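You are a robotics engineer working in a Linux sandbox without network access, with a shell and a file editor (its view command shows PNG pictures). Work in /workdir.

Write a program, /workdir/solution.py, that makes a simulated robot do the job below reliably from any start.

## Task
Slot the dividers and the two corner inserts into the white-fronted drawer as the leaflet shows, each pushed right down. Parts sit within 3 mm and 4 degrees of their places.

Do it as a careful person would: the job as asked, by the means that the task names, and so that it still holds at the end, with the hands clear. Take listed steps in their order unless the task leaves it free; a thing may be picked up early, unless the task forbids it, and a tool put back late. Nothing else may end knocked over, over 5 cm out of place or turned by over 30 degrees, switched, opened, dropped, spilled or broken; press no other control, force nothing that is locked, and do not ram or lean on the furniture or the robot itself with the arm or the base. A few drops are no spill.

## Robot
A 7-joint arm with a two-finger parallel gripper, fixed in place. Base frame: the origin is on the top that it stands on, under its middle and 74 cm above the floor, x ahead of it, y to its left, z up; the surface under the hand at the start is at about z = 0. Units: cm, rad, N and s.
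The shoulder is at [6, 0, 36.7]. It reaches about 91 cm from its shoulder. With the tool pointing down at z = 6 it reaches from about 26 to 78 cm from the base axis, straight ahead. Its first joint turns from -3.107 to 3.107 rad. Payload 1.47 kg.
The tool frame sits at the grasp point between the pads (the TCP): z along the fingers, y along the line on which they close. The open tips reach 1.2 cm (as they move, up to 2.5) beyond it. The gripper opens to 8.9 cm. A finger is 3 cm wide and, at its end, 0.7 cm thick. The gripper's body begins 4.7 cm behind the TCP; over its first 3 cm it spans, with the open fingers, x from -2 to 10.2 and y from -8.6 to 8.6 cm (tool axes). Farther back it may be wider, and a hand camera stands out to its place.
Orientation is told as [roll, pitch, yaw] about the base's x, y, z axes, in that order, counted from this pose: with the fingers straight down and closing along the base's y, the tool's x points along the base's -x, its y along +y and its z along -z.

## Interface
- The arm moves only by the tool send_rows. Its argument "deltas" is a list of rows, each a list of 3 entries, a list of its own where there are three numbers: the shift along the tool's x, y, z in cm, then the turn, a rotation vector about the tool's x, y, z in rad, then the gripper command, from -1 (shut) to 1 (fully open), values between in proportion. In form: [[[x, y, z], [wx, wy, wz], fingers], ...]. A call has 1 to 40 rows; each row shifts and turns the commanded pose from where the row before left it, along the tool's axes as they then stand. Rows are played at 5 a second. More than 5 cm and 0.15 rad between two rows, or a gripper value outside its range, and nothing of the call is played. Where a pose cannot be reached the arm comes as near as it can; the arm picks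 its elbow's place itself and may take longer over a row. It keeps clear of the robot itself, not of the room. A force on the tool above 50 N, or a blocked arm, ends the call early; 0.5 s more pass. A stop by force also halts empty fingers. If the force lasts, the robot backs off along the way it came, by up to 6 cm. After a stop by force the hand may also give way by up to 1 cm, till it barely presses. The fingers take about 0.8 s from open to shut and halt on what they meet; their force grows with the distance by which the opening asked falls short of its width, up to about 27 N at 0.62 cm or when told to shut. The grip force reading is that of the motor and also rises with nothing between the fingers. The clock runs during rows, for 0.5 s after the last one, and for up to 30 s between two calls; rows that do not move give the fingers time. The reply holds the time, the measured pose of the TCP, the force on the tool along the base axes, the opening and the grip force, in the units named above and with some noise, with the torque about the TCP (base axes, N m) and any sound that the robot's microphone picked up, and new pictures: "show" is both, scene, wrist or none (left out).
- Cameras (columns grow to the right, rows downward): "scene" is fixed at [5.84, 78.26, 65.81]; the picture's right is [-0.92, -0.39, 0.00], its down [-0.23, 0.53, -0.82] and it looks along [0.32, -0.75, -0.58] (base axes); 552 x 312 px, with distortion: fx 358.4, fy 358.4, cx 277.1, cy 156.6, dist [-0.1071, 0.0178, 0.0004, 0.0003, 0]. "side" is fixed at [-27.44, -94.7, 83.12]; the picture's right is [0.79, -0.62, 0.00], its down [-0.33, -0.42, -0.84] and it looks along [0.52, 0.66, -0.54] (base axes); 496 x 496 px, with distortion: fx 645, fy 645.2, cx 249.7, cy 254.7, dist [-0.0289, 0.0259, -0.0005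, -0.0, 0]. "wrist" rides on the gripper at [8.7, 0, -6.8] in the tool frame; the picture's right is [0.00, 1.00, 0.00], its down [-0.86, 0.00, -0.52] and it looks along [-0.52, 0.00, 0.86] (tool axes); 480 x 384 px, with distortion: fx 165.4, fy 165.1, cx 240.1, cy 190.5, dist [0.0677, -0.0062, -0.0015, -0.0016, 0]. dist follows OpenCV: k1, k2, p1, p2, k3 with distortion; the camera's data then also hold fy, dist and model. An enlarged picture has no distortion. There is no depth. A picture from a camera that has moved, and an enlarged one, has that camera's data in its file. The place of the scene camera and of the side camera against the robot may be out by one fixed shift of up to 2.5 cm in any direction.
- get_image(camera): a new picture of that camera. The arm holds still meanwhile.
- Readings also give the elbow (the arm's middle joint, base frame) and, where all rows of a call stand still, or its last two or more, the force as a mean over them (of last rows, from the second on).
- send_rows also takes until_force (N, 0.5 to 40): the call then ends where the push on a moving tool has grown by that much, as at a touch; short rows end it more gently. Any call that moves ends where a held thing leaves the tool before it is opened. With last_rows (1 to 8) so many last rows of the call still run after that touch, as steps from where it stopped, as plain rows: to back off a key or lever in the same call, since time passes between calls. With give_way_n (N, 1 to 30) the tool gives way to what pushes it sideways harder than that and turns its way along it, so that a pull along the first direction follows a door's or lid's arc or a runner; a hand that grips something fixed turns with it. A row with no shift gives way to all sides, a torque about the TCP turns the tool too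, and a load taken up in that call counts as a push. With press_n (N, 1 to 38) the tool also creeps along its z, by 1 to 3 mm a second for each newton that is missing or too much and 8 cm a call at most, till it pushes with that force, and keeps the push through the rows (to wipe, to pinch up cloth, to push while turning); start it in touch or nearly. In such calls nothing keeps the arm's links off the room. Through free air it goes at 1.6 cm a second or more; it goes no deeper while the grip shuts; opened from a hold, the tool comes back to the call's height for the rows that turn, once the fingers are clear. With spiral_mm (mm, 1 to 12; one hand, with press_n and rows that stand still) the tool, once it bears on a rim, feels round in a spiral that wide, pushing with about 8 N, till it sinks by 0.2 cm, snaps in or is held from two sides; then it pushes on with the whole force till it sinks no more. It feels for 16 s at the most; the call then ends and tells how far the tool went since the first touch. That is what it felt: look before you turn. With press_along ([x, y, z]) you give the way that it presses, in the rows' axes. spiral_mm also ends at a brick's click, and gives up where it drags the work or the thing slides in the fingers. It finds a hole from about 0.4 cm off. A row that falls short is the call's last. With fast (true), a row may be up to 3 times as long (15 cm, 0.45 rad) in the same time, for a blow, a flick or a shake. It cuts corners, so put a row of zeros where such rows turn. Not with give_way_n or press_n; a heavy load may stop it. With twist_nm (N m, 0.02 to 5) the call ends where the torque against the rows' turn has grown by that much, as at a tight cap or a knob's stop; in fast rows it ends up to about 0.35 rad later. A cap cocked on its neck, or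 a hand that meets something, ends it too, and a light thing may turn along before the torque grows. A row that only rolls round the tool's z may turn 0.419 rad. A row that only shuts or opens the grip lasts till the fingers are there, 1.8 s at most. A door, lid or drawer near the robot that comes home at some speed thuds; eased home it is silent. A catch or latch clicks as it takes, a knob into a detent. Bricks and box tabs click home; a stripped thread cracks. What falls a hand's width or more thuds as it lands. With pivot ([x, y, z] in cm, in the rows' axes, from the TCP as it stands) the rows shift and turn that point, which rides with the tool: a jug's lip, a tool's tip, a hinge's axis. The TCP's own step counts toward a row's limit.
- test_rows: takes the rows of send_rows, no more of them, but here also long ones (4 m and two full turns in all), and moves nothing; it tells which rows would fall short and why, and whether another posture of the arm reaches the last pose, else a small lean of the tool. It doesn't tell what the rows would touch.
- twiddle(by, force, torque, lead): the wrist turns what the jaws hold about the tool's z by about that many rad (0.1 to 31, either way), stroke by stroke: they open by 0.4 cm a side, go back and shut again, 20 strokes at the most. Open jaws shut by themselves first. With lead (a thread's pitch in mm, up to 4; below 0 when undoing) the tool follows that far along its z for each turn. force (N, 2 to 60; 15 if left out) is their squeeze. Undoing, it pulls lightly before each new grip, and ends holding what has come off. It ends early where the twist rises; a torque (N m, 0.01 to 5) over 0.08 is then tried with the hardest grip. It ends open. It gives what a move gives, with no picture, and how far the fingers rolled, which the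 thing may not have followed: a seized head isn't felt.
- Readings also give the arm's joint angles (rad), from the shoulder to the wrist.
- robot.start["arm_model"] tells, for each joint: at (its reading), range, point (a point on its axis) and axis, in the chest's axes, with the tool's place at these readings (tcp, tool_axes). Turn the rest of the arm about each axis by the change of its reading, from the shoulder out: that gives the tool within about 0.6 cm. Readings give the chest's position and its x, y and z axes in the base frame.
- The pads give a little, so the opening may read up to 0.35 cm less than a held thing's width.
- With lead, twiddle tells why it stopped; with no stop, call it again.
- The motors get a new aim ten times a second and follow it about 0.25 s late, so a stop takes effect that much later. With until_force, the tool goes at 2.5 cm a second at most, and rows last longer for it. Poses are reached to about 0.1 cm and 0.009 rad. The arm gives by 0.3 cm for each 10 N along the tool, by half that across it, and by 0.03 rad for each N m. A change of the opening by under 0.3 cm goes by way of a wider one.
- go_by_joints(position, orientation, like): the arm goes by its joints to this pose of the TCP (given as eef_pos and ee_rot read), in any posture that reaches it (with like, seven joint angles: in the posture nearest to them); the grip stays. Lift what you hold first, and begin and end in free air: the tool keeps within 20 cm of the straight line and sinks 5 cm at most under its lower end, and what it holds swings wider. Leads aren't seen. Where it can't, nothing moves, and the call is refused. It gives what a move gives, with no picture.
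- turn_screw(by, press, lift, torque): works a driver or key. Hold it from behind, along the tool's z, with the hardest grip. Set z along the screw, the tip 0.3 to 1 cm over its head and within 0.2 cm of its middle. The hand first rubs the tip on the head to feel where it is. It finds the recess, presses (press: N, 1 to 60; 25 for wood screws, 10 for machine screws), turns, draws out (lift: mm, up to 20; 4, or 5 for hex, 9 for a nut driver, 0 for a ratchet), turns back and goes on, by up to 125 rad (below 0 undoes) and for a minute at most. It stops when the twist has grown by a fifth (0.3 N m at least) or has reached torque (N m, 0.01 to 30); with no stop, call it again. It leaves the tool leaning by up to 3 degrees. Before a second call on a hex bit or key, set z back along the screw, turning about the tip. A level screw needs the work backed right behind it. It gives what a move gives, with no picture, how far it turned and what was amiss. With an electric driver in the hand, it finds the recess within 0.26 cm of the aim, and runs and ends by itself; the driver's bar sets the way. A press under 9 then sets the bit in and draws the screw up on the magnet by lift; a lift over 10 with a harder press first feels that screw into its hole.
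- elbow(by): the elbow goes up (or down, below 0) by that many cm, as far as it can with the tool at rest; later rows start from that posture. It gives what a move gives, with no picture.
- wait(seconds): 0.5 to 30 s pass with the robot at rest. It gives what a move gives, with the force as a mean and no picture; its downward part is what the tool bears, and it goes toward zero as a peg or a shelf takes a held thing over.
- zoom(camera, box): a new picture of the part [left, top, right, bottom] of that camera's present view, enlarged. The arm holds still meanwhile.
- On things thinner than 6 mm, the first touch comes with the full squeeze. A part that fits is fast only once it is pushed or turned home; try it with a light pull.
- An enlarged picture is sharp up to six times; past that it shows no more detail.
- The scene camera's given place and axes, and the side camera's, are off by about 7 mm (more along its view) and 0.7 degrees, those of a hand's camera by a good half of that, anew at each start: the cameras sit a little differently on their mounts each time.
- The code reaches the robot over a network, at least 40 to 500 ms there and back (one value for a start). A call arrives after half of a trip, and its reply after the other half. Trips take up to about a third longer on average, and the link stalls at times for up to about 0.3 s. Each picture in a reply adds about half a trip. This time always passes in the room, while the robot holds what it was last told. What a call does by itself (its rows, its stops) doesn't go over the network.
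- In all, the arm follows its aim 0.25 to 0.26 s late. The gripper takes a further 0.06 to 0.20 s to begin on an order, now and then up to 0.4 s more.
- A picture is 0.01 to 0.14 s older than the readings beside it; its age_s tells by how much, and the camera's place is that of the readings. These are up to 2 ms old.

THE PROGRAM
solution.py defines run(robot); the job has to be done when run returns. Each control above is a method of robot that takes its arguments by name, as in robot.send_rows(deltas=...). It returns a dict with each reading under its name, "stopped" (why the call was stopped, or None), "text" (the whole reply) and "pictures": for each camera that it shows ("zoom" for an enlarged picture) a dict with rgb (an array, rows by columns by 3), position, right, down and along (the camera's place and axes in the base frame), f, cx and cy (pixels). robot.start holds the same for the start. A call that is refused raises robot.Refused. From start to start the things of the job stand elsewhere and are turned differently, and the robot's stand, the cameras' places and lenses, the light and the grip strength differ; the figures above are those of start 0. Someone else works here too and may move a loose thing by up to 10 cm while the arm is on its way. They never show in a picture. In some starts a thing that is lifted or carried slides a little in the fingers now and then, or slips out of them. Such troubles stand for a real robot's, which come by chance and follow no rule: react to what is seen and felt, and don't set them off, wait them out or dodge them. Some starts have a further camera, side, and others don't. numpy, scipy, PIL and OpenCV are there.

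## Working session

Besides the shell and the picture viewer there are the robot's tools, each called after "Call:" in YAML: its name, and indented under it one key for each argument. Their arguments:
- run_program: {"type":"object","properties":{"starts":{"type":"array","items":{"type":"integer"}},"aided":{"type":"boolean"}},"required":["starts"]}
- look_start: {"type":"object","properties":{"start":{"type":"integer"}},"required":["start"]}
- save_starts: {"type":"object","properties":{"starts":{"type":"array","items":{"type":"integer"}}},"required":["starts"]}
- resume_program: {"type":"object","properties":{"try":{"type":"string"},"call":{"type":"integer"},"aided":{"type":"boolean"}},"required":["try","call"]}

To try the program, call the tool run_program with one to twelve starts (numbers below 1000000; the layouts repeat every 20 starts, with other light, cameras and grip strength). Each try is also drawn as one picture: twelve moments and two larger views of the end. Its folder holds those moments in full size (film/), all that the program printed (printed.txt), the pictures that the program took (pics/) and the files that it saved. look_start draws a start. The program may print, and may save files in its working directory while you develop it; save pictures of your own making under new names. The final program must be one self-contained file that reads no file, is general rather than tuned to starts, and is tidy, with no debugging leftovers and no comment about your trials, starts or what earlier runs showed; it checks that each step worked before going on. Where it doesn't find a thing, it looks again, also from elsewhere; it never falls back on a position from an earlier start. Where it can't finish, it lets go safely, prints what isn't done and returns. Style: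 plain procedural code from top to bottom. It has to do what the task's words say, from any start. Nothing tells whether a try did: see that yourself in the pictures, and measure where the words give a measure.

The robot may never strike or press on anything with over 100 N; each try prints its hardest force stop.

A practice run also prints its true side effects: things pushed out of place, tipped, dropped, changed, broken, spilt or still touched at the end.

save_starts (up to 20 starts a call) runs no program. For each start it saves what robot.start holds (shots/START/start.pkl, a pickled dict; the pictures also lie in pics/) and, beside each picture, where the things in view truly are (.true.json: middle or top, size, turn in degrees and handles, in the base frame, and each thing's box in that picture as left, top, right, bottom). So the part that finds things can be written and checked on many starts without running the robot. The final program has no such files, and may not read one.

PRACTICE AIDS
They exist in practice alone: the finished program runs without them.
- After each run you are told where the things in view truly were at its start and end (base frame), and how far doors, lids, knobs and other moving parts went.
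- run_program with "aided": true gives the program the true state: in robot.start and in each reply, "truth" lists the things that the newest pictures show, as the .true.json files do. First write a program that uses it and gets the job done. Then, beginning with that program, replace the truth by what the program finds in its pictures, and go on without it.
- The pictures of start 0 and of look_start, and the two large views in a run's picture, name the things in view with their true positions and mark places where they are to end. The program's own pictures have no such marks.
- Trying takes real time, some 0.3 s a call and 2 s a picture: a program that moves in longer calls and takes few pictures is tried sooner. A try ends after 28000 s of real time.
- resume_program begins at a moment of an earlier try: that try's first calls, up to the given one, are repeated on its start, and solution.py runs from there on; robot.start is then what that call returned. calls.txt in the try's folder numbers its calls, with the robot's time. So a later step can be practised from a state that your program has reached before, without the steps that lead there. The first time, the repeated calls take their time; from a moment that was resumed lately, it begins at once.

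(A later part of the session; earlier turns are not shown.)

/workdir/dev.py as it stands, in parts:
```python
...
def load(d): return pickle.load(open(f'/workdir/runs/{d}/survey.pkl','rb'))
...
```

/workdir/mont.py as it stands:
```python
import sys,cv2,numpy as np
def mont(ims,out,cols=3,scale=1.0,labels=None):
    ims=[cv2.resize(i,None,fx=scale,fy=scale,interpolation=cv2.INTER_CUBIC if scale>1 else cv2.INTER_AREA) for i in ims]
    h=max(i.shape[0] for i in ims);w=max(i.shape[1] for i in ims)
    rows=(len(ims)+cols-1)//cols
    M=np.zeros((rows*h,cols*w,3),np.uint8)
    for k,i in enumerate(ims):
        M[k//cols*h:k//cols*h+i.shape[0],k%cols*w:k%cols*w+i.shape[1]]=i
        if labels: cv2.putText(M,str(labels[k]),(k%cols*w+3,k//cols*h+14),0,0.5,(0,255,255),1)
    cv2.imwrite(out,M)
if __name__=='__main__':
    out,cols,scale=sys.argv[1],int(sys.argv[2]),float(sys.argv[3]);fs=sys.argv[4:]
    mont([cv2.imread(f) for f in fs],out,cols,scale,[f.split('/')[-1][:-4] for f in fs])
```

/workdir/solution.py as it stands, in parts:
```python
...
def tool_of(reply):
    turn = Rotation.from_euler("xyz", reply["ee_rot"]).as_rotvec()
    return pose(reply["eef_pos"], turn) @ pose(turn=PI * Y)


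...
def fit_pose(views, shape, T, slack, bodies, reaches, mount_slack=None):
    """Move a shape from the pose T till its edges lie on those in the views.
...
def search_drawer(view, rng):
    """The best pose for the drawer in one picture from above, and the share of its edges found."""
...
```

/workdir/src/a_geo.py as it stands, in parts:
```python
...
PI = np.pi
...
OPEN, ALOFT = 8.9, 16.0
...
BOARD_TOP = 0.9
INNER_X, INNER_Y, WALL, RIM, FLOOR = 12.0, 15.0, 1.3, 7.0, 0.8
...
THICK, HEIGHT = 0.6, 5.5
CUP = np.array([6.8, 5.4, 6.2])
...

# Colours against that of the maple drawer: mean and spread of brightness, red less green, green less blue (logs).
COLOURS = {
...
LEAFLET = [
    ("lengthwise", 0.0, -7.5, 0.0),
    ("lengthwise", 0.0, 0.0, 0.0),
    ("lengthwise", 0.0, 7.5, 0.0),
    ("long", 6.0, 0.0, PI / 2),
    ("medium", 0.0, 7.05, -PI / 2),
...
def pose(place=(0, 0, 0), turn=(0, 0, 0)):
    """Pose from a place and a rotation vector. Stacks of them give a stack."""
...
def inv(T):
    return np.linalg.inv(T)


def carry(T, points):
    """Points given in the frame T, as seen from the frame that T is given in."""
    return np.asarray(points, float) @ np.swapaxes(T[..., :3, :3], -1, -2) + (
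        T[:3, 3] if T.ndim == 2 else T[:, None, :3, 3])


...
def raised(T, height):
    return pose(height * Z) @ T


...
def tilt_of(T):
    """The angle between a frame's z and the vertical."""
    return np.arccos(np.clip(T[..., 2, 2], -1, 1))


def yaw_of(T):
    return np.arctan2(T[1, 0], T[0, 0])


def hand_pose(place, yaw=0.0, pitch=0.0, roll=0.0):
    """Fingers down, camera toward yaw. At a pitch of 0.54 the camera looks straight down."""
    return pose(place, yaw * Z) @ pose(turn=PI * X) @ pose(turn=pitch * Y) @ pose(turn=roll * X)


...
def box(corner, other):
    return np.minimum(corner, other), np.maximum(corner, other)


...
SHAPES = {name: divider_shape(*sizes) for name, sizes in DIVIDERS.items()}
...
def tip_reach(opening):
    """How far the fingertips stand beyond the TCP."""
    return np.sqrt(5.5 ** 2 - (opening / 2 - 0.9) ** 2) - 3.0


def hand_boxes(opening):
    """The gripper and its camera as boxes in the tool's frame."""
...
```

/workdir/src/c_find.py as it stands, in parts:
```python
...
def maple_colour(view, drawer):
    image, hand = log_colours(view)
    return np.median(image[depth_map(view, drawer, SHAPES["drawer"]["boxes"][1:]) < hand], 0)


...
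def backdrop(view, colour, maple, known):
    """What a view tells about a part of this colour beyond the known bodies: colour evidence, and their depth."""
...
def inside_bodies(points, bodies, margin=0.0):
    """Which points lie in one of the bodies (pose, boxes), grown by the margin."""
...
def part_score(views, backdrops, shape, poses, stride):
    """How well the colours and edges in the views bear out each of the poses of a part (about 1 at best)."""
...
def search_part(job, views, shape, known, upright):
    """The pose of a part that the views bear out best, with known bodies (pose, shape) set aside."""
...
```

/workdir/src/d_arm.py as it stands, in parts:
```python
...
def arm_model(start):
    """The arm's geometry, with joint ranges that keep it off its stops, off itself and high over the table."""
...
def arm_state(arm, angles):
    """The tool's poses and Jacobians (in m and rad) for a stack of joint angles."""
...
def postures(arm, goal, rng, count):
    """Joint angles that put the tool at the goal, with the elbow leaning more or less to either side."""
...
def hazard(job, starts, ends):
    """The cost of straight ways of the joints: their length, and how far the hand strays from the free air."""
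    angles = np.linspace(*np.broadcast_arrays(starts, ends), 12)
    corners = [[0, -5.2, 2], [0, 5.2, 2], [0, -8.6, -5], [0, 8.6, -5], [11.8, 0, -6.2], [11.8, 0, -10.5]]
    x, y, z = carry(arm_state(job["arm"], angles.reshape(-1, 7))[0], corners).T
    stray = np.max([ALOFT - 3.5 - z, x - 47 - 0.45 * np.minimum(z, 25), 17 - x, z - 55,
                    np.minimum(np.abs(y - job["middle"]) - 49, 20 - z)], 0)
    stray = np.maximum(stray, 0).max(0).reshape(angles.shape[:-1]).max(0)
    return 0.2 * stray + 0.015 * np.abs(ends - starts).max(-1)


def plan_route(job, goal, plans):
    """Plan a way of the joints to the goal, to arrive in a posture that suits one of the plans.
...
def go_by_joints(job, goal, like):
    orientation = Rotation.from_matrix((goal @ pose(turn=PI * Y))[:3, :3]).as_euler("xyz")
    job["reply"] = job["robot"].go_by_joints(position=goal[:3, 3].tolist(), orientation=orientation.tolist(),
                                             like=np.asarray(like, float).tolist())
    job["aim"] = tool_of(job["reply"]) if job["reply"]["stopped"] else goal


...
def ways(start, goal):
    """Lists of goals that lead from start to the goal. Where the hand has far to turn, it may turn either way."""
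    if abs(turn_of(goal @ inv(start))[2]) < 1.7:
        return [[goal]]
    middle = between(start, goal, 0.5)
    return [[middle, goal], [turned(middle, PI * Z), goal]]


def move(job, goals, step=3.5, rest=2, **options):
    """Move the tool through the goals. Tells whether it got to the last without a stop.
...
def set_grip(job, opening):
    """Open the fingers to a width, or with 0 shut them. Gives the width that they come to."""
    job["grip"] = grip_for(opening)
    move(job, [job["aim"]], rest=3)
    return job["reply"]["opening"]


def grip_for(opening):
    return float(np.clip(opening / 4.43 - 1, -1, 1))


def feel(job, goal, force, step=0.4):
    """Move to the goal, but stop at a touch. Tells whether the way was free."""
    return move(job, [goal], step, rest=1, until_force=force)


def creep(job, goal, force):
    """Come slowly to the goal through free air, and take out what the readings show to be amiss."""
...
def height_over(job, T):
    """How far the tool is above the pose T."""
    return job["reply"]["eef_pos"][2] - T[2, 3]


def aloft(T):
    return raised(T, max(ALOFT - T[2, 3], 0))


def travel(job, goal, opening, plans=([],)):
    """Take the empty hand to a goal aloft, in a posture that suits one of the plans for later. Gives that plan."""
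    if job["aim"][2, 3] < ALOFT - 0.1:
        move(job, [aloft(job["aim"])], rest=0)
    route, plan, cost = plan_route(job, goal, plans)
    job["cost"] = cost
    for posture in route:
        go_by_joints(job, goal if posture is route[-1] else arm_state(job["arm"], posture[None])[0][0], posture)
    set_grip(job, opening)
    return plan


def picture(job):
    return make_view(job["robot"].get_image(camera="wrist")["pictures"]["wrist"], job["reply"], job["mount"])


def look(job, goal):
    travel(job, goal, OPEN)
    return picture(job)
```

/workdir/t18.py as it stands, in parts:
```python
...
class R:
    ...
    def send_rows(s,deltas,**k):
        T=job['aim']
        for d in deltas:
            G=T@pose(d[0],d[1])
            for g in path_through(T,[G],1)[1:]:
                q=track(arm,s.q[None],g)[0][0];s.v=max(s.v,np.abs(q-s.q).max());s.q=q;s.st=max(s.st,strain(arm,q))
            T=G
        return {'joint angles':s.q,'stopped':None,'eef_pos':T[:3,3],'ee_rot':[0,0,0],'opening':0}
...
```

View /workdir/v/a.png

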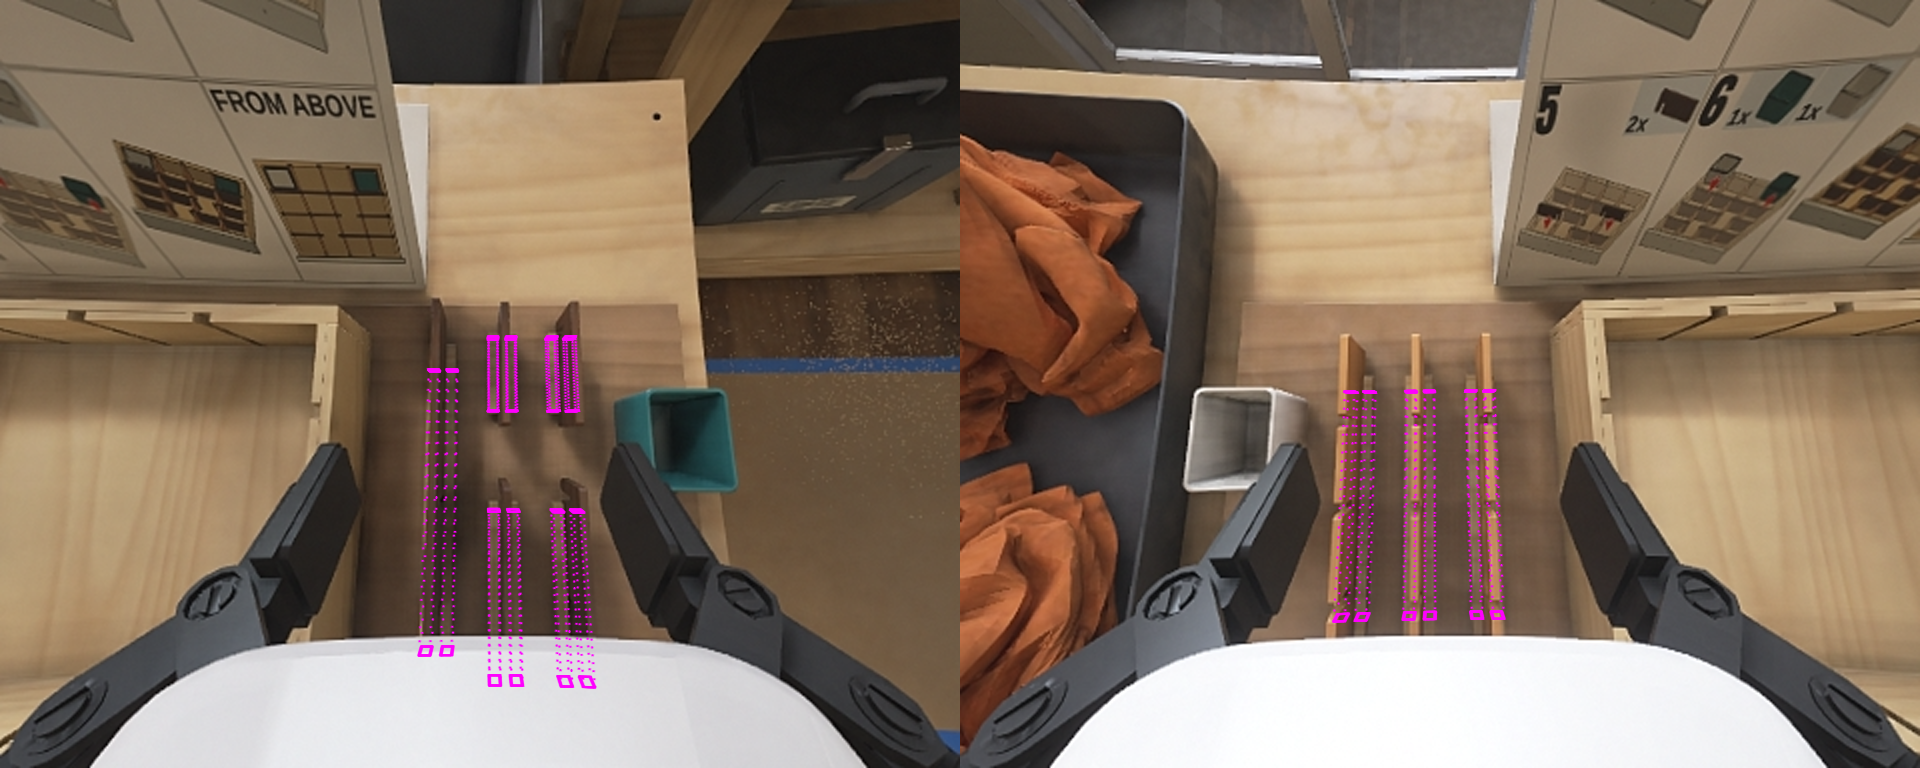

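```bash
cd /workdir; python3 - <<'E'
p='src/d_arm.py';s=open(p).read()
s=s.replace("stray = np.maximum(stray, 0).max(0).reshape(angles.shape[:-1]).max(0)\n    return 0.2 * stray","stray = np.maximum(stray, 0).max(0).reshape(angles.shape[:-1]).mean(0)\n    return 0.5 * stray")
s=s.replace('job["middle"]','job["board"][1, 3]')
open(p,'w').write(s)
p='src/a_geo.py';s=open(p).read()
s=s.replace('''# Colours against''','''# Where along each divider the fingers have room once it is in the drawer.
HANDLES = {"lengthwise": 0.0, "long": 2.3, "medium": 1.9, "short": -0.5}

# Colours against''')
open(p,'w').write(s)
E
cat > src/e_world.py <<'E'


# ---------------------------------------------------------------- what is where

SURVEY = [  # places, yaws, pitches and rolls of the hand in the drawer's frame
    ([-2, -40, 19], 0, 0.3, 0), ([2, -26, 18], 0, 0.7, 0), ([-2, -10, 17], 0, 0.25, -0.4), ([0, 0, 18], -PI / 2, 0.6, 0),
    ([0, 0, 18], PI / 2, 0.2, 0), ([-2, 10, 17], 0, 0.25, 0.4), ([2, 26, 18], 0, 0.7, 0), ([-2, 40, 19], 0, 0.3, 0)]


def known(job, but=None):
    """The drawer and the parts whose places are known, as (pose, shape)."""
    return [(job["drawer"], SHAPES["drawer"])] + [
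        (part["pose"], part["shape"]) for part in job["parts"] if part is not but and part["pose"] is not None]


def solids(things):
    return [(T, shape["boxes"]) for T, shape in things]


def racks(job):
    """The rails that the dividers stand between, as bodies."""
    rails = []
    for part in job["parts"]:
        if not part["shape"]["cup"] and part["home"] is not None:
            a, _, h = part["shape"]["half"]
            rails.append((part["home"], np.array([box([-0.8 * a, 0.4 * s, -h], [0.8 * a, 1.2 * s, 1 - h]) for s in (-1, 1)])))
    return rails


def obstacles(job, but=None):
    """All that the hand must keep off, other than the board and the table, as bodies."""
    tray = np.array([box([-30, 45, -1], [30, 80, 6]), box([-30, 50, -1], [30, 80, 15])])
    leaflet = job["board"] @ pose([17.5, 0, -BOARD_TOP], 0.45 * Y), np.array([box([0, -22, 0], [8, 22, 30])])
    stand = np.eye(4), np.array([box([-20, -18, 0], [12, 18, 11]), box([-5, -8, 0], [13, 8, 45])])
    things = [(T, np.array([box(-CUP / 2, CUP / 2)]) if shape["cup"] else shape["boxes"]) for T, shape in known(job, but)]
    return things + racks(job) + [(job["board"], tray), leaflet, stand]


def ground(job, points):
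    """The height of the board, or beside it of the table, under the points."""
    x, y, _ = carry(inv(job["board"]), points).T
    return job["board"][2, 3] - BOARD_TOP * ((np.abs(x + 0.8) > 17.3) | (np.abs(y) > 44.3))


def move_drawer(job, T):
    """Note a new pose of the drawer, which takes the fitted parts along."""
    for part in job["parts"]:
        if part["fitted"]:
            part["pose"] = T @ inv(job["drawer"]) @ part["pose"]
    job["drawer"] = T


def overview(job, y):
    """Find the drawer in a picture from high above, looking from other places too if need be."""
    for shift in (0, -14, 14, -28):
        view = look(job, hand_pose([36, y + shift, 32], 0, 0.3))
        T, share = search_drawer(view, job["rng"])
        note("overview", T[:3, 3], round(share, 2))
        if share > 0.3:
            return view, pose([T[0, 3], T[1, 3], job["board"][2, 3]], yaw_of(T) * Z)
    raise Stuck("the drawer can't be found")


def survey_views(job):
    return [look(job, job["board"] @ hand_pose(*stop)) for stop in SURVEY]


def survey(job):
    """Look the board over: find the drawer, correct the camera's mount by it, and find the parts."""
    go_by_joints(job, hand_pose([36, 0, 32], 0, 0.3), [0, -0.6, 0, 2.8, 0, 0.9, 0])
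    view, job["board"] = overview(job, 0)
    views = [view] + survey_views(job)
    job["drawer"], share = fit_pose(views, SHAPES["drawer"], job["board"], [1, 1, 0.3, 0, 0, 0.05], [],
                                    [12, 8, 5, 3, 2, 1.5], [0.5, 0.5, 0.5, 0.01, 0.01, 0.01])
    if share < 0.5:
        raise Stuck("the drawer doesn't look as it should")
    job.update(board=job["drawer"], mount=inv(view["given"]) @ view["camera"], maple=maple_colour(view, job["drawer"]))
    note("drawer", job["drawer"][:3, 3], np.degrees(yaw_of(job["drawer"])), round(share, 2))
    for part in job["parts"]:
        T, score = search_part(job, views, part["shape"], known(job), True)
        T, share = refine(job, views, part, T)
        note("found", part["kind"], round(score, 2), round(share, 2), terr(job, part, T))
        if score > 0.5:
            part["pose"] = part["home"] = T


def refine(job, views, part, T):
    """Fit a part to the views from the pose T: standing on the board if that does about as well as any pose.

    Gives the pose and the share of the part's edges that were found.
    """
    shape, bodies = part["shape"], solids(known(job, part)) + racks(job)
    free, share = fit_pose(views, shape, T, [0.5, 0.5, 0.5, 0.1, 0.05, 0.05], bodies, [6, 4, 3, 2])
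    level = pose([T[0, 3], T[1, 3], job["board"][2, 3] + shape["half"][2]], yaw_of(T) * Z)
    if tilt_of(T) < 0.25 and abs(T[2, 3] - level[2, 3]) < 1.2:
        level, level_share = fit_pose(views, shape, level, [0.5, 0.5, 0, 0, 0, 0.05], bodies, [6, 4, 3, 2])
        if level_share > share - 0.07:
            return level, level_share
    return free, share


def evidence(job, views, part, T):
    backdrops = [backdrop(view, part["shape"]["colour"], job["maple"], known(job, part)) for view in views]
    return part_score(views, backdrops, part["shape"], T[None], 1)[0]


def views_around(job, spot, count):
    """Pictures of a spot from a few sides."""
    middle = job["board"][1, 3]
    side = 1 if spot[1] < middle else -1
    views = []
    for x, y, pitch in [(-4, 9 * side, 0.4), (-4, -9 * side, 0.4), (-12, 0, 0.6), (1, 2 * side, 0.2)][:count]:
        place = [np.clip(spot[0] + x, 29, 44), np.clip(spot[1] + y, middle - 50, middle + 42), ALOFT + 1.5]
        views.append(look(job, hand_pose(place, 0, pitch)))
    return views


def confirm(job, views, part):
    """Bring the part's pose up to date by the views. Tells whether they show it there."""
    T, share = refine(job, views, part, part["pose"])
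    score = evidence(job, views, part, T)
    note("  confirm", len(views), round(score, 2), round(share, 2), terr(job, part, T))
    if score < 0.4 or share < 0.45:
        return False
    part["pose"] = T
    return True


def locate(job, part):
    """Find a part: where it was last seen, else around the hand, else anywhere. Gives the pictures of it."""
    if part["pose"] is not None:
        standing = tilt_of(part["pose"]) < 0.001
        views = views_around(job, part["pose"][:3, 3], 1 if standing else 4)
        if confirm(job, views, part):
            return views
    for wide in (False, True):
        views = survey_views(job) if wide else views_around(job, job["aim"][:3, 3], 4)
        part["pose"], score = max((search_part(job, views, part["shape"], known(job, part), upright)
                                   for upright in (True, False)), key=lambda found: found[1])
        note("  search", wide, round(score, 2), terr(job, part, part["pose"]))
        views = views_around(job, part["pose"][:3, 3], 4)
        if confirm(job, views, part):
            return views
    part["pose"] = None
    raise Stuck(f"the {part['kind']} part can't be found")


def check_drawer(job, view, held):
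    """Bring the drawer's pose up to date by a picture from just above it. Tells whether it was about where expected."""
    T, share = fit_pose([view], SHAPES["drawer"], job["drawer"], [0.5, 0.5, 0, 0, 0, 0.03],
                        solids(known(job)[1:] + held), [6, 3, 2, 1.5])
    note("  drawer", (T - job["drawer"])[:2, 3], np.degrees(yaw_of(T)).round(2), round(share, 2))
    if share > 0.4:
        move_drawer(job, T)
    return share > 0.4
E
cat > src/f_job.py <<'E'


# ---------------------------------------------------------------- taking and placing

def usual_grasps(part):
    """The tool's poses in a part's frame from which the part can go straight into the drawer."""
    shape = part["shape"]
    place = [0, 0, shape["half"][2] - 0.3] if shape["cup"] else [HANDLES[part["kind"]], 0, shape["half"][2] - 0.7]
    return [hand_pose(place, yaw) for yaw in (0, PI)]


def hand_is_free(job, tools, opening, bodies, margin=0.2):
    points = carry(np.array(tools), hand_points(opening)).reshape(-1, 3)
    return not inside_bodies(points, bodies, margin).any()


def hand_points(opening):
    boxes = hand_boxes(opening)
    return np.vstack([surface(boxes[:3], 1.2), surface(boxes[3:], 0.7)])


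def surface(boxes, step):
    points = []
    for lo, hi in boxes:
        grid = np.stack(np.meshgrid(*[np.linspace(a, b, 2 + int((b - a) / step)) for a, b in zip(lo, hi)]), -1).reshape(-1, 3)
        points.append(grid[((grid == lo) | (grid == hi)).any(1)])
    return np.vstack(points)


def seats_of(job, part):
    """The poses that a part may have in the drawer."""
    x, y, yaw = part["seat"]
    turns = [0] if part["kind"] in ("medium", "short") else [0, PI]
    return [job["drawer"] @ pose([x, y, FLOOR + part["shape"]["half"][2]], (yaw + turn) * Z) for turn in turns]


def holding(job, width):
    return width - 0.35 < job["reply"]["opening"] < width + 0.3


def backed(T, distance):
    return T @ pose(-distance * Z)


def carry_plans(start, end, height):
    """Plans that lift the tool from start to the height, take it across and lower it to the end."""
    over = [raised(T, height - T[2, 3]) for T in (start, end)]
    return [[start, over[0], *way, end] for way in ways(*over)]


def fit_from_grasp(job, part, views):
    shape = part["shape"]
    width = CUP[1] if shape["cup"] else THICK
    opening = width + (1.8 if shape["cup"] else 1.2)
    bodies = obstacles(job, part)
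    options = []
    for G in usual_grasps(part):
        tool = part["pose"] @ G
        if not hand_is_free(job, [backed(tool, d) for d in (0, 2, 4, 7)], opening, bodies) or tilt_of(part["pose"]) > 0.5:
            continue
        ends = [seat @ G for seat in seats_of(job, part)]
        ends = [end for end in ends if hand_is_free(job, [raised(end, 3)], width + 0.8, bodies[-3:], 1.0)]
        if shape["cup"]:
            ends = [end for end in ends if end[:2, 0] @ (job["drawer"] - end)[:2, 3] > 0]
        plans = [plan for end in ends for plan in carry_plans(tool, end, end[2, 3] + MOUTH + 2.2)]
        if plans:
            hover = aloft(backed(tool, 5))
            options.append((*plan_route(job, hover, plans), hover, G))
    if not options:
        raise Stuck("no grasp")
    route, plan, cost, hover, G = min(options, key=lambda option: option[2] + 0.1 * abs(yaw_of(option[3])))
    follow(job, route, hover, OPEN if shape["cup"] else opening)
    note("  hover", round(cost, 2), np.degrees(yaw_of(hover)).round(), np.degrees(yaw_of(plan[-1])).round(), job["reply"]["time"])
    before = part["pose"]
    if not confirm(job, views + [picture(job)], part) or np.linalg.norm((part["pose"] - before)[:3, 3]) > 1:
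        return
    tool = part["pose"] @ G
    job["grip"] = grip_for(opening)
    move(job, [backed(tool, 4.5)], 2, rest=1)
    if not feel(job, tool, 4, 0.5):
        note("  BLOCKED")
        move(job, [backed(tool, 4.5)], 2, rest=0)
        return
    miss = inv(tool) @ tool_of(job["reply"])
    held = inv(G @ pose(miss[:3, 3] * [1, 0, 1]))
    set_grip(job, 0)
    if not holding(job, width):
        note("  EMPTY", job["reply"]["opening"])
        set_grip(job, opening)
        move(job, [backed(tool, 4.5)], 2, rest=0)
        return
    part["pose"] = None
    seat = inv(job["drawer"]) @ plan[-1] @ held
    seat = min((inv(job["drawer"]) @ T for T in seats_of(job, part)), key=lambda T: np.abs(T - seat).sum())
    if not (move(job, [backed(job["aim"], 1.5)], 1.5, rest=0) and move(job, plan[1:-1], 3.0, rest=3) and holding(job, width)):
        note("  LOST", job["reply"]["opening"], job["reply"]["eef_pos"], job["reply"]["time"])
        return
    view = picture(job)
    if not check_drawer(job, view, [(view["tool"] @ held, shape)]):
        note("  DRAWER MOVED")
    note("  in hand", terr(job, part, view["tool"] @ held))
    slack = [0.3, 0, 0.3, 0, 0.05, 0]
    T, share = fit_pose([view], shape, view["tool"] @ held, slack, [], [10, 6, 3, 2])
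    note("  in hand fit", terr(job, part, T), round(share, 2))
    if shape["cup"] and share > 0.4:
        held = inv(view["tool"]) @ T
    goal = job["drawer"] @ seat @ inv(held)
    lower_in(job, part, goal, width)
    set_grip(job, width + (0.8 if shape["cup"] else 1.2))
    move(job, [raised(job["aim"], 3 if shape["cup"] else 4.5)], 2.5, rest=0)
    part["pose"] = job["drawer"] @ seat
    part["fitted"] = press_home(job, part, yaw_of(goal))


MOUTH = RIM - FLOOR


def lower_in(job, part, goal, width):
    """Feed the held part into the drawer. goal is the tool's pose with the part right down."""
    depth = 2.9 if part["shape"]["cup"] else 0.0
    for shift in (0, 0.25, -0.25, 0.5, -0.5):
        aim = goal @ pose(shift * X)
        creep(job, raised(aim, MOUTH + 0.4), 2)
        for force in (2.5, 5):
            free = feel(job, raised(aim, MOUTH - 1.8), force, 0.2)
            note("  entry", shift, force, free, round(MOUTH - height_over(job, goal), 2), job["reply"]["wrist_torque"])
            if free:
                break
        if height_over(job, goal) < MOUTH - 1.4:
            break
        move(job, [raised(aim, MOUTH + 0.8)], 1)
    else:
        return False
    for force in (4, 8):
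        free = feel(job, raised(goal @ pose(0.5 * shift * X), depth or -0.6), force, 0.4)
        note("  down", force, free, round(height_over(job, goal), 2))
        if free or height_over(job, goal) < depth + 0.2:
            break
    return True


def press_home(job, part, yaw):
    """Push a part in the drawer right down with the fingertips. Tells whether it then is as low as it should be."""
    shape, T = part["shape"], part["pose"]
    opening = 4.0 if shape["cup"] else 0.0
    top = hand_pose(carry(T, [HANDLES.get(part["kind"], 0), 0, shape["half"][2] + tip_reach(opening)]), yaw)
    set_grip(job, opening)
    move(job, [raised(top, height_over(job, top))], 1, rest=0)
    for _ in range(2):
        feel(job, raised(top, -0.6), 8, 0.4)
        height = height_over(job, top)
        if height < 0.2:
            break
    move(job, [raised(job["aim"], 5)], 2.5, rest=0)
    note("  pressed", round(height, 2), job["reply"]["time"])
    return -0.35 < height < 0.2


def fit_part(job, kind, seat):
    loose = [part for part in job["parts"] if part["kind"] == kind and not part["fitted"]]
    part = min(loose, key=lambda part: np.inf if part["pose"] is None else abs((part["pose"] - job["drawer"])[1, 3]))
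    part["seat"] = seat
    for _ in range(5):
        note(kind, job["reply"]["time"])
        views = locate(job, part)
        fit_from_grasp(job, part, views)
        if part["fitted"]:
            return
    raise Stuck(f"the {kind} part won't go in")


class Stuck(Exception):
    """The job can't go on."""


def run(robot):
    job = dict(robot=robot, reply=robot.start, aim=tool_of(robot.start), grip=1.0, arm=arm_model(robot.start),
               mount=np.eye(4), board=pose([34, -8, BOARD_TOP]), rng=np.random.default_rng(0),
               parts=[dict(kind=kind, shape=SHAPES[kind], pose=None, home=None, fitted=False) for kind, *_ in LEAFLET])
    survey(job)
    for kind, *seat in LEAFLET:
        try:
            fit_part(job, kind, seat)
        except Stuck as reason:
            note("STUCK", reason)
            print(reason)
            break
    for y in (-8, 8):
        look(job, job["drawer"] @ hand_pose([0, y, 18], 0, 0.4))
    verdict(job)
E
python3 - <<'E'
p='/workdir/src/d_arm.py';s=open(p).read()
a=s.index('def travel(');b=s.index('def picture(')
s=s[:a]+'''def rise(job):
    if job["aim"][2, 3] < ALOFT - 0.1:
        move(job, [aloft(job["aim"])], rest=0)


def follow(job, route, goal, opening):
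    """Go through the postures of a route, of which the last puts the tool at the goal, and set the fingers."""
    for posture in route:
        go_by_joints(job, goal if posture is route[-1] else arm_state(job["arm"], posture[None])[0][0], posture)
    set_grip(job, opening)


'''+s[b:]
s=s.replace("    travel(job, goal, OPEN)\n","    rise(job)\n    follow(job, plan_route(job, goal, [[]])[0], goal, OPEN)\n")
open(p,'w').write(s)
E
cat > devlog.py <<'E'


# ---- development only
import pickle as _pk, traceback as _tb
LOG=[];_F=[];_S=[]
DROPS=0.0
KIND={'lengthwise divider':'lengthwise','long cross divider':'long','medium cross divider':'medium','short cross divider':'short','corner insert':'cup'}
def note(*a):
    if not _F: _F.append(open('log.txt','w'))
    np.set_printoptions(precision=2,suppress=True,linewidth=200)
    print(*a,file=_F[0],flush=True);LOG.append(dict(call='note',text=' '.join(str(x) for x in a)))
def _things():
    t=_S[0].truth or [];return t['things'] if isinstance(t,dict) else t
def terr(job,part,T):
    k='cup' if part['shape']['cup'] else part['kind']
    e=Rotation.from_matrix(T[:3,:3]).as_euler('ZYX',degrees=True).round()
    s='at %s ypr %s'%(T[:3,3].round(1),e.astype(int))
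    c=[x for x in _things() if KIND.get(x['name'])==k]
    if not c: return s
    x=min(c,key=lambda x:np.linalg.norm(np.array(x['centre'])-T[:3,3]))
    return s+' err %s true yaw %g tilt %g'%((T[:3,3]-x['centre']).round(2),x['yaw'],x['tilt'])
def verdict(job):
    bad=[]
    th=_things()
    if not th or 'drawer' not in job: return
    for kind,x,y,yaw in LEAFLET:
        k='cup' if kind in('teal','white') else kind
        T=job['drawer']@pose([x,y,FLOOR+SHAPES[kind]['half'][2]],yaw*Z)
        c=[t for t in th if KIND.get(t['name'])==k]
        t=min(c,key=lambda t:np.linalg.norm(np.array(t['centre'])-T[:3,3])) if c else None
        if t is None or np.linalg.norm(np.array(t['centre'])-T[:3,3])>0.3 or t['tilt']>3: bad.append((kind,None if t is None else ((np.array(t['centre'])-T[:3,3]).round(2),t['tilt'])))
    note('VERDICT',bad or 'ok',job['reply']['time'])
class Spy:
    def __init__(s,robot):
        s.r=robot;s.start=robot.start;s.Refused=robot.Refused;s.last=robot.start;s.truth=robot.start.get('truth');_S.append(s)
        s.rng=np.random.default_rng(int(np.asarray(list(robot.start['pictures'].values())[0]['rgb']).sum()))
    def __getattr__(s,name):
        def call(**kw):
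            r=None
            if name=='send_rows' and DROPS: r=s.drop(kw)
            if r is None: r=getattr(s.r,name)(**kw)
            if 'eef_pos' in r: s.last=r
            if r.get('truth'): s.truth=r['truth']
            q={k:v for k,v in r.items() if k not in('pictures','text','truth')};q['call']=name;q['args']={k:v for k,v in kw.items() if k!='deltas'}
            if r.get('pictures'):
                q={**{k:v for k,v in s.last.items() if k not in('pictures','text','truth')},**q};q['truth']=r.get('truth')
                q['pictures']={k:dict(p,rgb=cv2.imencode('.png',p['rgb'])[1]) for k,p in r['pictures'].items()}
            LOG.append(q)
            short=[r[k] for k in r if k.startswith('out of reach')];heard=[l for l in r['text'].split('\n') if 'heard' in l]
            if 'eef_pos' in r and (short or heard or (r['stopped'] and "row's line" not in r['stopped'])):
                note('     !',name,r['time'],r['eef_pos'],'F',r['force'],'op',r['opening'],(r['stopped'] or '')[:70],short,heard)
            return r
        return call
    def drop(s,kw):
        rows=kw['deltas']
        if 'until_force' in kw or len(rows)<9 or any(x[2]!=-1 for x in rows) or not 0.3<s.last['opening']<7: return None
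        s.n=getattr(s,'n',0)+1
        if s.rng.random()>DROPS or getattr(s,'cool',0)>s.n: return None
        s.cool=s.n+4
        k=int(s.rng.integers(0,len(rows)-5));g=min(1,(s.last['opening']+0.9)/4.43-1)
        note('     DROP at row',k,'of',len(rows))
        r=s.r.send_rows(deltas=rows[:k]+[[a,b,g] for a,b,_ in rows[k:k+3]]+[[[0,0,0],[0,0,0],g]]*3+[[[0,0,0],[0,0,0],-1]]*5)
        return dict(r,stopped='the held thing left the tool; the commanded pose is now the measured one')
_run=run
def run(robot):
    try: _run(Spy(robot))
    except Exception: note(_tb.format_exc());print('CRASH')
    finally: _pk.dump(LOG,open('log.pkl','wb'))
E
cat > mk.sh <<'E'
#!/bin/bash
# usage: mk.sh [drop probability]
cd /workdir; cat src/*.py devlog.py | sed "s/^DROPS=0.0/DROPS=${1:-0.0}/" > solution.py; python3 -c "import solution" && wc -l solution.py
E
chmod +x mk.sh; sed -i 's/^        views = locate(job, part)$/        views = locate(job, part)/' src/f_job.py; ./mk.sh
```

```text
1175 solution.py
```

Call:
run_program:
  starts: [19,20]
  aided: true

```text
start 19: the program ran to its end; ended at 41 s after 26 calls; force stops 0; side effects: none; picture: runs/013_start19/film.png
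truly, at the start (base frame, cm): lengthwise divider middle [33.5, 4.8, 3.7], turned 0.0 degrees; lengthwise divider middle [33.5, 10.0, 3.7], turned 0.0 degrees; lengthwise divider middle [33.5, 15.2, 3.7], turned 0.0 degrees; long cross divider middle [33.5, -40.8, 3.7], turned 0.0 degrees; medium cross divider middle [26.7, -46.0, 3.7], turned 0.0 degrees; medium cross divider middle [26.7, -51.2, 3.7], turned 0.0 degrees; short cross divider middle [44.0, -46.0, 3.7], turned 0.0 degrees; short cross divider middle [44.0, -51.2, 3.7], turned 0.0 degrees; corner insert middle [37.9, 20.8, 4.0], turned -180.0 degrees; corner insert middle [38.5, -58.2, 4.0], turned 0.0 degrees; drawer leaflet middle [62.6, -19.2, 13.3], turned -89.0 degrees; maple drawer box middle [33.5, -18.0, 5.0], turned -90.0 degrees; drawer job board middle [33.5, -18.0, 1.0], turned -90.0 degrees
truly, at the end (base frame, cm): lengthwise divider middle [33.5, 4.8, 3.7], turned 0.0 degrees; lengthwise divider middle [33.5, 10.0, 3.7], turned 0.0 degrees; lengthwise divider middle [33.5, 15.2, 3.7], turned 0.0 degrees; long cross divider middle [33.5, -40.8, 3.7], turned 0.0 degrees; medium cross divider middle [26.7, -46.0, 3.7], turned 0.0 degrees; medium cross divider middle [26.7, -51.2, 3.7], turned 0.0 degrees; short cross divider middle [44.0, -46.0, 3.7], turned 0.0 degrees; short cross divider middle [44.0, -51.2, 3.7], turned 0.0 degrees; corner insert middle [37.9, 20.8, 4.0], turned -180.0 degrees; corner insert middle [38.5, -58.2, 4.0], turned 0.0 degrees; maple drawer box middle [33.5, -18.0, 5.0], turned -90.0 degrees; drawer job board middle [33.5, -18.0, 1.0], turned -90.0 degrees; drawer leaflet middle [62.6, -19.2, 13.3], turned -89.0 degrees
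CRASH

start 20: the program ran to its end; ended at 29 s after 18 calls; force stops 0; side effects: none; picture: runs/013_start20/film.png
truly, at the start (base frame, cm): lengthwise divider middle [33.5, 24.8, 3.7], turned 0.0 degrees; lengthwise divider middle [33.5, 30.0, 3.7], turned 0.0 degrees; lengthwise divider middle [33.5, 35.2, 3.7], turned 0.0 degrees; long cross divider middle [33.5, -20.8, 3.7], turned 0.0 degrees; medium cross divider middle [26.7, -26.0, 3.7], turned 0.0 degrees; medium cross divider middle [26.7, -31.2, 3.7], turned 0.0 degrees; short cross divider middle [44.0, -26.0, 3.7], turned 0.0 degrees; short cross divider middle [44.0, -31.2, 3.7], turned 0.0 degrees; corner insert middle [44.9, 40.7, 4.0], turned -102.0 degrees; corner insert middle [42.2, -37.8, 4.0], turned 118.0 degrees; maple drawer box middle [33.4, 2.0, 5.0], turned -90.0 degrees; drawer job board middle [33.5, 2.0, 1.0], turned -90.0 degrees; drawer leaflet middle [61.8, 2.0, 13.3], turned -90.0 degrees
truly, at the end (base frame, cm): lengthwise divider middle [33.5, 24.8, 3.7], turned 0.0 degrees; lengthwise divider middle [33.5, 30.0, 3.7], turned 0.0 degrees; lengthwise divider middle [33.5, 35.2, 3.7], turned 0.0 degrees; long cross divider middle [33.5, -20.8, 3.7], turned 0.0 degrees; medium cross divider middle [26.7, -26.0, 3.7], turned 0.0 degrees; medium cross divider middle [26.7, -31.2, 3.7], turned 0.0 degrees; short cross divider middle [44.0, -26.0, 3.7], turned 0.0 degrees; short cross divider middle [44.0, -31.2, 3.7], turned 0.0 degrees; corner insert middle [44.9, 40.7, 4.0], turned -102.0 degrees; corner insert middle [42.2, -37.8, 4.0], turned 118.0 degrees; drawer leaflet middle [61.8, 2.0, 13.3], turned -90.0 degrees; maple drawer box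 middle [33.4, 2.0, 5.0], turned -90.0 degrees; drawer job board middle [33.5, 2.0, 1.0], turned -90.0 degrees
CRASH
```

```bash
cd /workdir; tail -n 8 runs/013_start19/log.txt runs/013_start20/log.txt | cut -c1-330
```

```text
==> runs/013_start19/log.txt <==
                    ~~~~~~~~~~~~~~~~~^^^^^^
           ~~~~~~~~~~~~^^
Refused: it found no way there; nothing moved


==> runs/013_start20/log.txt <==
                    ~~~~~~~~~~~~~~~~~^^^^^^
           ~~~~~~~~~~~~^^
Refused: it found no way there; nothing moved
```

```bash
cd /workdir; python3 - <<'E'
from dev import *
for d in('013_start19','013_start20'):
    L=pickle.load(open(f'runs/{d}/log.pkl','rb'))
    for r in L:
        if r['call']=='go_by_joints': print(r['time'],np.array(r['args']['position']).round(1),np.array(r['args']['orientation']).round(2),np.array(r['args']['like']).round(2),(np.array(r['joint angles'])-r['args']['like']).round(2))
E
tail -n 2 runs/013_start19/calls.txt runs/013_start20/calls.txt | cut -c1-400; grep -n "line [0-9]*, in" runs/013_start20/log.txt | cut -c1-150
```

```text
3.6 [36.  0. 32.] [0.   0.3  3.14] [ 0.  -0.6  0.   2.8  0.   0.9  0. ] [ 0.   -0.28 -0.    0.05 -0.   -0.03  0.  ]
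4.9 [36.  0. 32.] [0.   0.3  3.14] [-0.01 -0.87  0.01  2.85  0.01  0.87 -0.01] [ 0.01 -0.   -0.02  0.   -0.02 -0.    0.01]
13.6 [ 46.3 -25.3  33.6] [ 0.    0.24 -3.13] [-0.62 -0.12  0.01  2.21  0.18  0.87 -0.72] [ 0.01 -0.   -0.01  0.   -0.   -0.    0.  ]
16.0 [ 32.3 -58.3  19.9] [ 0.    0.3  -3.14] [-1.24  0.64  0.02  1.56  0.36  0.87 -1.45] [ 0.01 -0.   -0.01  0.    0.01  0.    0.  ]
20.2 [ 36.3 -44.3  18.9] [ 0.    0.7  -3.14] [-1.64  0.38  0.53  2.18  0.97  0.55 -1.99] [ 0.03 -0.01 -0.03 -0.    0.02  0.01 -0.01]
24.0 [ 32.3 -28.3  17.9] [ 0.4   0.25 -3.14] [-1.84 -0.17  1.3   2.84  0.84 -0.09 -1.31] [ 0.02  0.01 -0.03  0.01 -0.06 -0.01  0.05]
27.8 [ 38.5 -26.   21.5] [0.1  0.63 2.32] [-1.01  0.04  0.75  2.67  1.43 -0.43 -0.94] [ 0.07 -0.   -0.06  0.    0.01  0.   -0.01]
29.4 [ 34.3 -18.3  18.9] [0.   0.6  1.57] [-0.21  0.24  0.24  2.5   2.07 -0.77 -0.62] [-0.   -0.    0.01 -0.    0.    0.   -0.  ]
33.2 [ 48.3 -20.3  20.4] [ 0.17  0.51 -3.05] [-0.55  0.06  0.24  2.54  1.16  0.02 -1.52] [ 0.13 -0.   -0.14  0.    0.    0.01 -0.  ]
35.0 [ 34.3 -18.3  18.9] [ 0.    0.2  -1.57] [-0.89 -0.11  0.24  2.59  0.26  0.8  -2.42] [ 0.06 -0.   -0.06  0.01 -0.   -0.01 -0.  ]
39.0 [32.3 -8.3 17.9] [-0.4   0.25 -3.14] [-1.64 -0.63  1.06  2.83  1.15  1.18 -1.52] [ 0.07  0.06 -0.06  0.01 -0.04 -0.06  0.03]
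3.5 [36.  0. 32.] [0.   0.3  3.14] [ 0.  -0.6  0.   2.8  0.   0.9  0. ] [-0.   -0.28 -0.    0.05  0.   -0.03  0.  ]
4.8 [36.  0. 32.] [0.   0.3  3.14] [-0.01 -0.87  0.01  2.85  0.01  0.87 -0.01] [ 0.01 -0.   -0.01 -0.   -0.01  0.    0.01]
12.9 [ 39.6 -18.   28.2] [ 0.05  0.21 -3.11] [-0.71 -0.39  0.18  2.62  0.22  0.71 -0.71] [ 0.03  0.   -0.03  0.   -0.01 -0.    0.01]
14.5 [ 31.9 -37.9  19.9] [ 0.    0.3  -3.13] [-1.41  0.1   0.37  2.39  0.44  0.55 -1.41] [ 0.03 -0.   -0.03 -0.    0.   -0.   -0.  ]
18.0 [ 34.9 -31.   19.8] [ 0.01  0.51 -3.1 ] [-0.88 -0.03 -0.04  2.57  0.99  0.49 -1.83] [-0.02 -0.    0.02  0.    0.    0.   -0.  ]
19.4 [ 35.8 -23.9  18.9] [ 0.    0.7  -3.13] [-0.38 -0.15 -0.42  2.75  1.54  0.43 -2.24] [-0.   -0.   -0.    0.   -0.01  0.    0.01]
23.2 [31.7 -7.9 17.9] [ 0.4   0.25 -3.13] [ 0.23 -0.05  0.13  2.8   2.12 -0.54 -1.81] [-0.09 -0.01  0.09  0.    0.01  0.   -0.  ]
27.0 [44.   2.2 25.8] [-0.25  0.65  2.7 ] [-0.11 -0.34  0.54  2.78  1.78 -0.14 -1.01] [ 0.02  0.   -0.01  0.01 -0.05 -0.01  0.06]
28.6 [45.9 12.2 31. ] [-0.59  0.49  2.45] [-0.37 -0.61  0.87  2.76  1.42  0.25 -0.21] [ 0.03  0.02 -0.03  0.   -0.02 -0.02  0.01]
==> runs/013_start19/calls.txt <==
24 40.4 s send_rows
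25 40.5 s get_image

==> runs/013_start20/calls.txt <==
16 27.0 s go_by_joints
17 28.6 s go_by_joints
3:  File "solution.py", line 1173, in run
6:  File "solution.py", line 1097, in run
9:  File "solution.py", line 834, in survey
12:  File "solution.py", line 827, in survey_views
15:  File "solution.py", line 761, in look
18:  File "solution.py", line 751, in follow
21:  File "solution.py", line 653, in go_by_joints
26:  File "solution.py", line 1148, in call
```

```bash
cd /workdir; cat > t20.py <<'E'
from dev import *
st=pickle.load(open('shots/0/start.pkl','rb'));arm=arm_model(st);rng=np.random.default_rng(0)
def q4(G):
    p=postures(arm,G,rng,150);return round(p[:,3].min(),2) if len(p) else None
for stop in SURVEY+[([5,26,18],0,.45,0),([0,0,18],-PI/2,.3,0),([2,0,18],-PI/2,.4,0),([2,0,18],PI/2,.4,0),([0,10,17],0,.2,.4),([0,10,17],0,.1,.3)]:
    print(stop,[q4(pose([34.3,yc,.9])@hand_pose(*stop)) for yc in(2,-3,-8,-13,-18)])
for x in(26,29,32,36):
    print(x,[[q4(hand_pose([x,y,z],0,p)) for p in(0,.2,.4)] for y,z in((0,17.5),(15,17.5),(25,17.5),(0,5))])
Q=[]
for f in glob.glob('runs/0*/log.pkl'):
    for r in pickle.load(open(f,'rb')):
        if 'joint angles' in r: Q.append(r['joint angles']+[any('body' in str(r[k]) for k in r if k.startswith('out of'))])
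Q=np.array(Q);print(np.unique(Q[Q[:,7]>0].round(1),axis=0)[:20]);print(np.sort(Q[Q[:,7]==0][:,3])[-200::10])
E
python3 t20.py
```

```text
([-2, -40, 19], 0, 0.3, 0) [np.float64(2.28), np.float64(2.12), np.float64(1.28), np.float64(1.74), np.float64(1.5)]
([2, -26, 18], 0, 0.7, 0) [np.float64(2.5), np.float64(2.34), np.float64(2.17), np.float64(1.92), np.float64(1.7)]
([-2, -10, 17], 0, 0.25, -0.4) [np.float64(2.76), np.float64(2.8), np.float64(2.73), np.float64(2.68), np.float64(2.52)]
([0, 0, 18], -1.5707963267948966, 0.6, 0) [np.float64(2.37), np.float64(2.7), np.float64(2.45), np.float64(2.48), np.float64(2.46)]
([0, 0, 18], 1.5707963267948966, 0.2, 0) [np.float64(2.44), np.float64(2.75), np.float64(2.7), np.float64(2.6), np.float64(2.53)]
([-2, 10, 17], 0, 0.25, 0.4) [np.float64(2.76), np.float64(2.77), np.float64(2.69), np.float64(2.92), np.float64(2.83)]
([2, 26, 18], 0, 0.7, 0) [np.float64(2.35), np.float64(2.55), np.float64(2.69), np.float64(2.83), np.float64(2.94)]
([-2, 40, 19], 0, 0.3, 0) [np.float64(2.16), np.float64(2.32), np.float64(2.48), np.float64(2.29), np.float64(2.73)]
([5, 26, 18], 0, 0.45, 0) [np.float64(2.18), np.float64(2.31), np.float64(2.45), np.float64(2.55), np.float64(2.63)]
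([0, 0, 18], -1.5707963267948966, 0.3, 0) [np.float64(2.41), np.float64(2.76), np.float64(2.78), np.float64(2.76), np.float64(2.37)]
([2, 0, 18], -1.5707963267948966, 0.4, 0) [np.float64(2.31), np.float64(2.7), np.float64(2.71), np.float64(2.7), np.float64(2.33)]
([2, 0, 18], 1.5707963267948966, 0.4, 0) [np.float64(2.68), np.float64(2.32), np.float64(2.56), np.float64(2.49), np.float64(2.36)]
([0, 10, 17], 0, 0.2, 0.4) [np.float64(2.65), np.float64(2.64), np.float64(2.58), np.float64(2.83), np.float64(2.73)]
([0, 10, 17], 0, 0.1, 0.3) [np.float64(2.84), np.float64(2.85), np.float64(2.84), np.float64(2.8), np.float64(2.39)]
26 [[None, np.float64(2.96), None], [np.float64(2.88), None, np.float64(2.84)], [np.float64(2.65), np.float64(2.75), np.float64(2.51)], [np.float64(2.82), np.float64(2.96), None]]
29 [[np.float64(2.96), np.float64(2.85), np.float64(2.99)], [np.float64(2.82), np.float64(2.93), np.float64(2.77)], [np.float64(2.59), np.float64(2.7), np.float64(2.46)], [np.float64(2.87), np.float64(2.85), None]]
32 [[np.float64(2.84), None, np.float64(2.95)], [np.float64(2.73), np.float64(2.54), np.float64(2.69)], [np.float64(2.51), np.float64(2.63), np.float64(2.4)], [np.float64(2.79), np.float64(2.73), None]]
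36 [[np.float64(2.73), np.float64(2.88), np.float64(2.83)], [np.float64(2.62), np.float64(2.75), np.float64(2.58)], [np.float64(2.43), np.float64(2.53), np.float64(2.63)], [np.float64(2.43), np.float64(2.58), np.float64(2.94)]]
[[ 1.9  1.  -2.1  3.   1.5  1.2 -1.4  1. ]
 [ 2.   0.9 -2.1  3.   1.4  1.2 -1.3  1. ]
 [ 2.1  0.8 -2.1  3.   1.4  0.7 -1.2  1. ]
 [ 2.2  1.6 -1.9  3.   1.5  1.4 -0.8  1. ]
 [ 2.2  1.6 -1.8  3.   1.5  1.4 -0.8  1. ]
 [ 2.4  1.9 -1.8  2.8  1.5  1.8 -0.3  1. ]]
[2.843 2.845 2.847 2.848 2.852 2.857 2.864 2.869 2.876 2.887 2.911 2.923 2.943 2.962 2.983 2.991 3.007 3.04  3.058 3.072]
```

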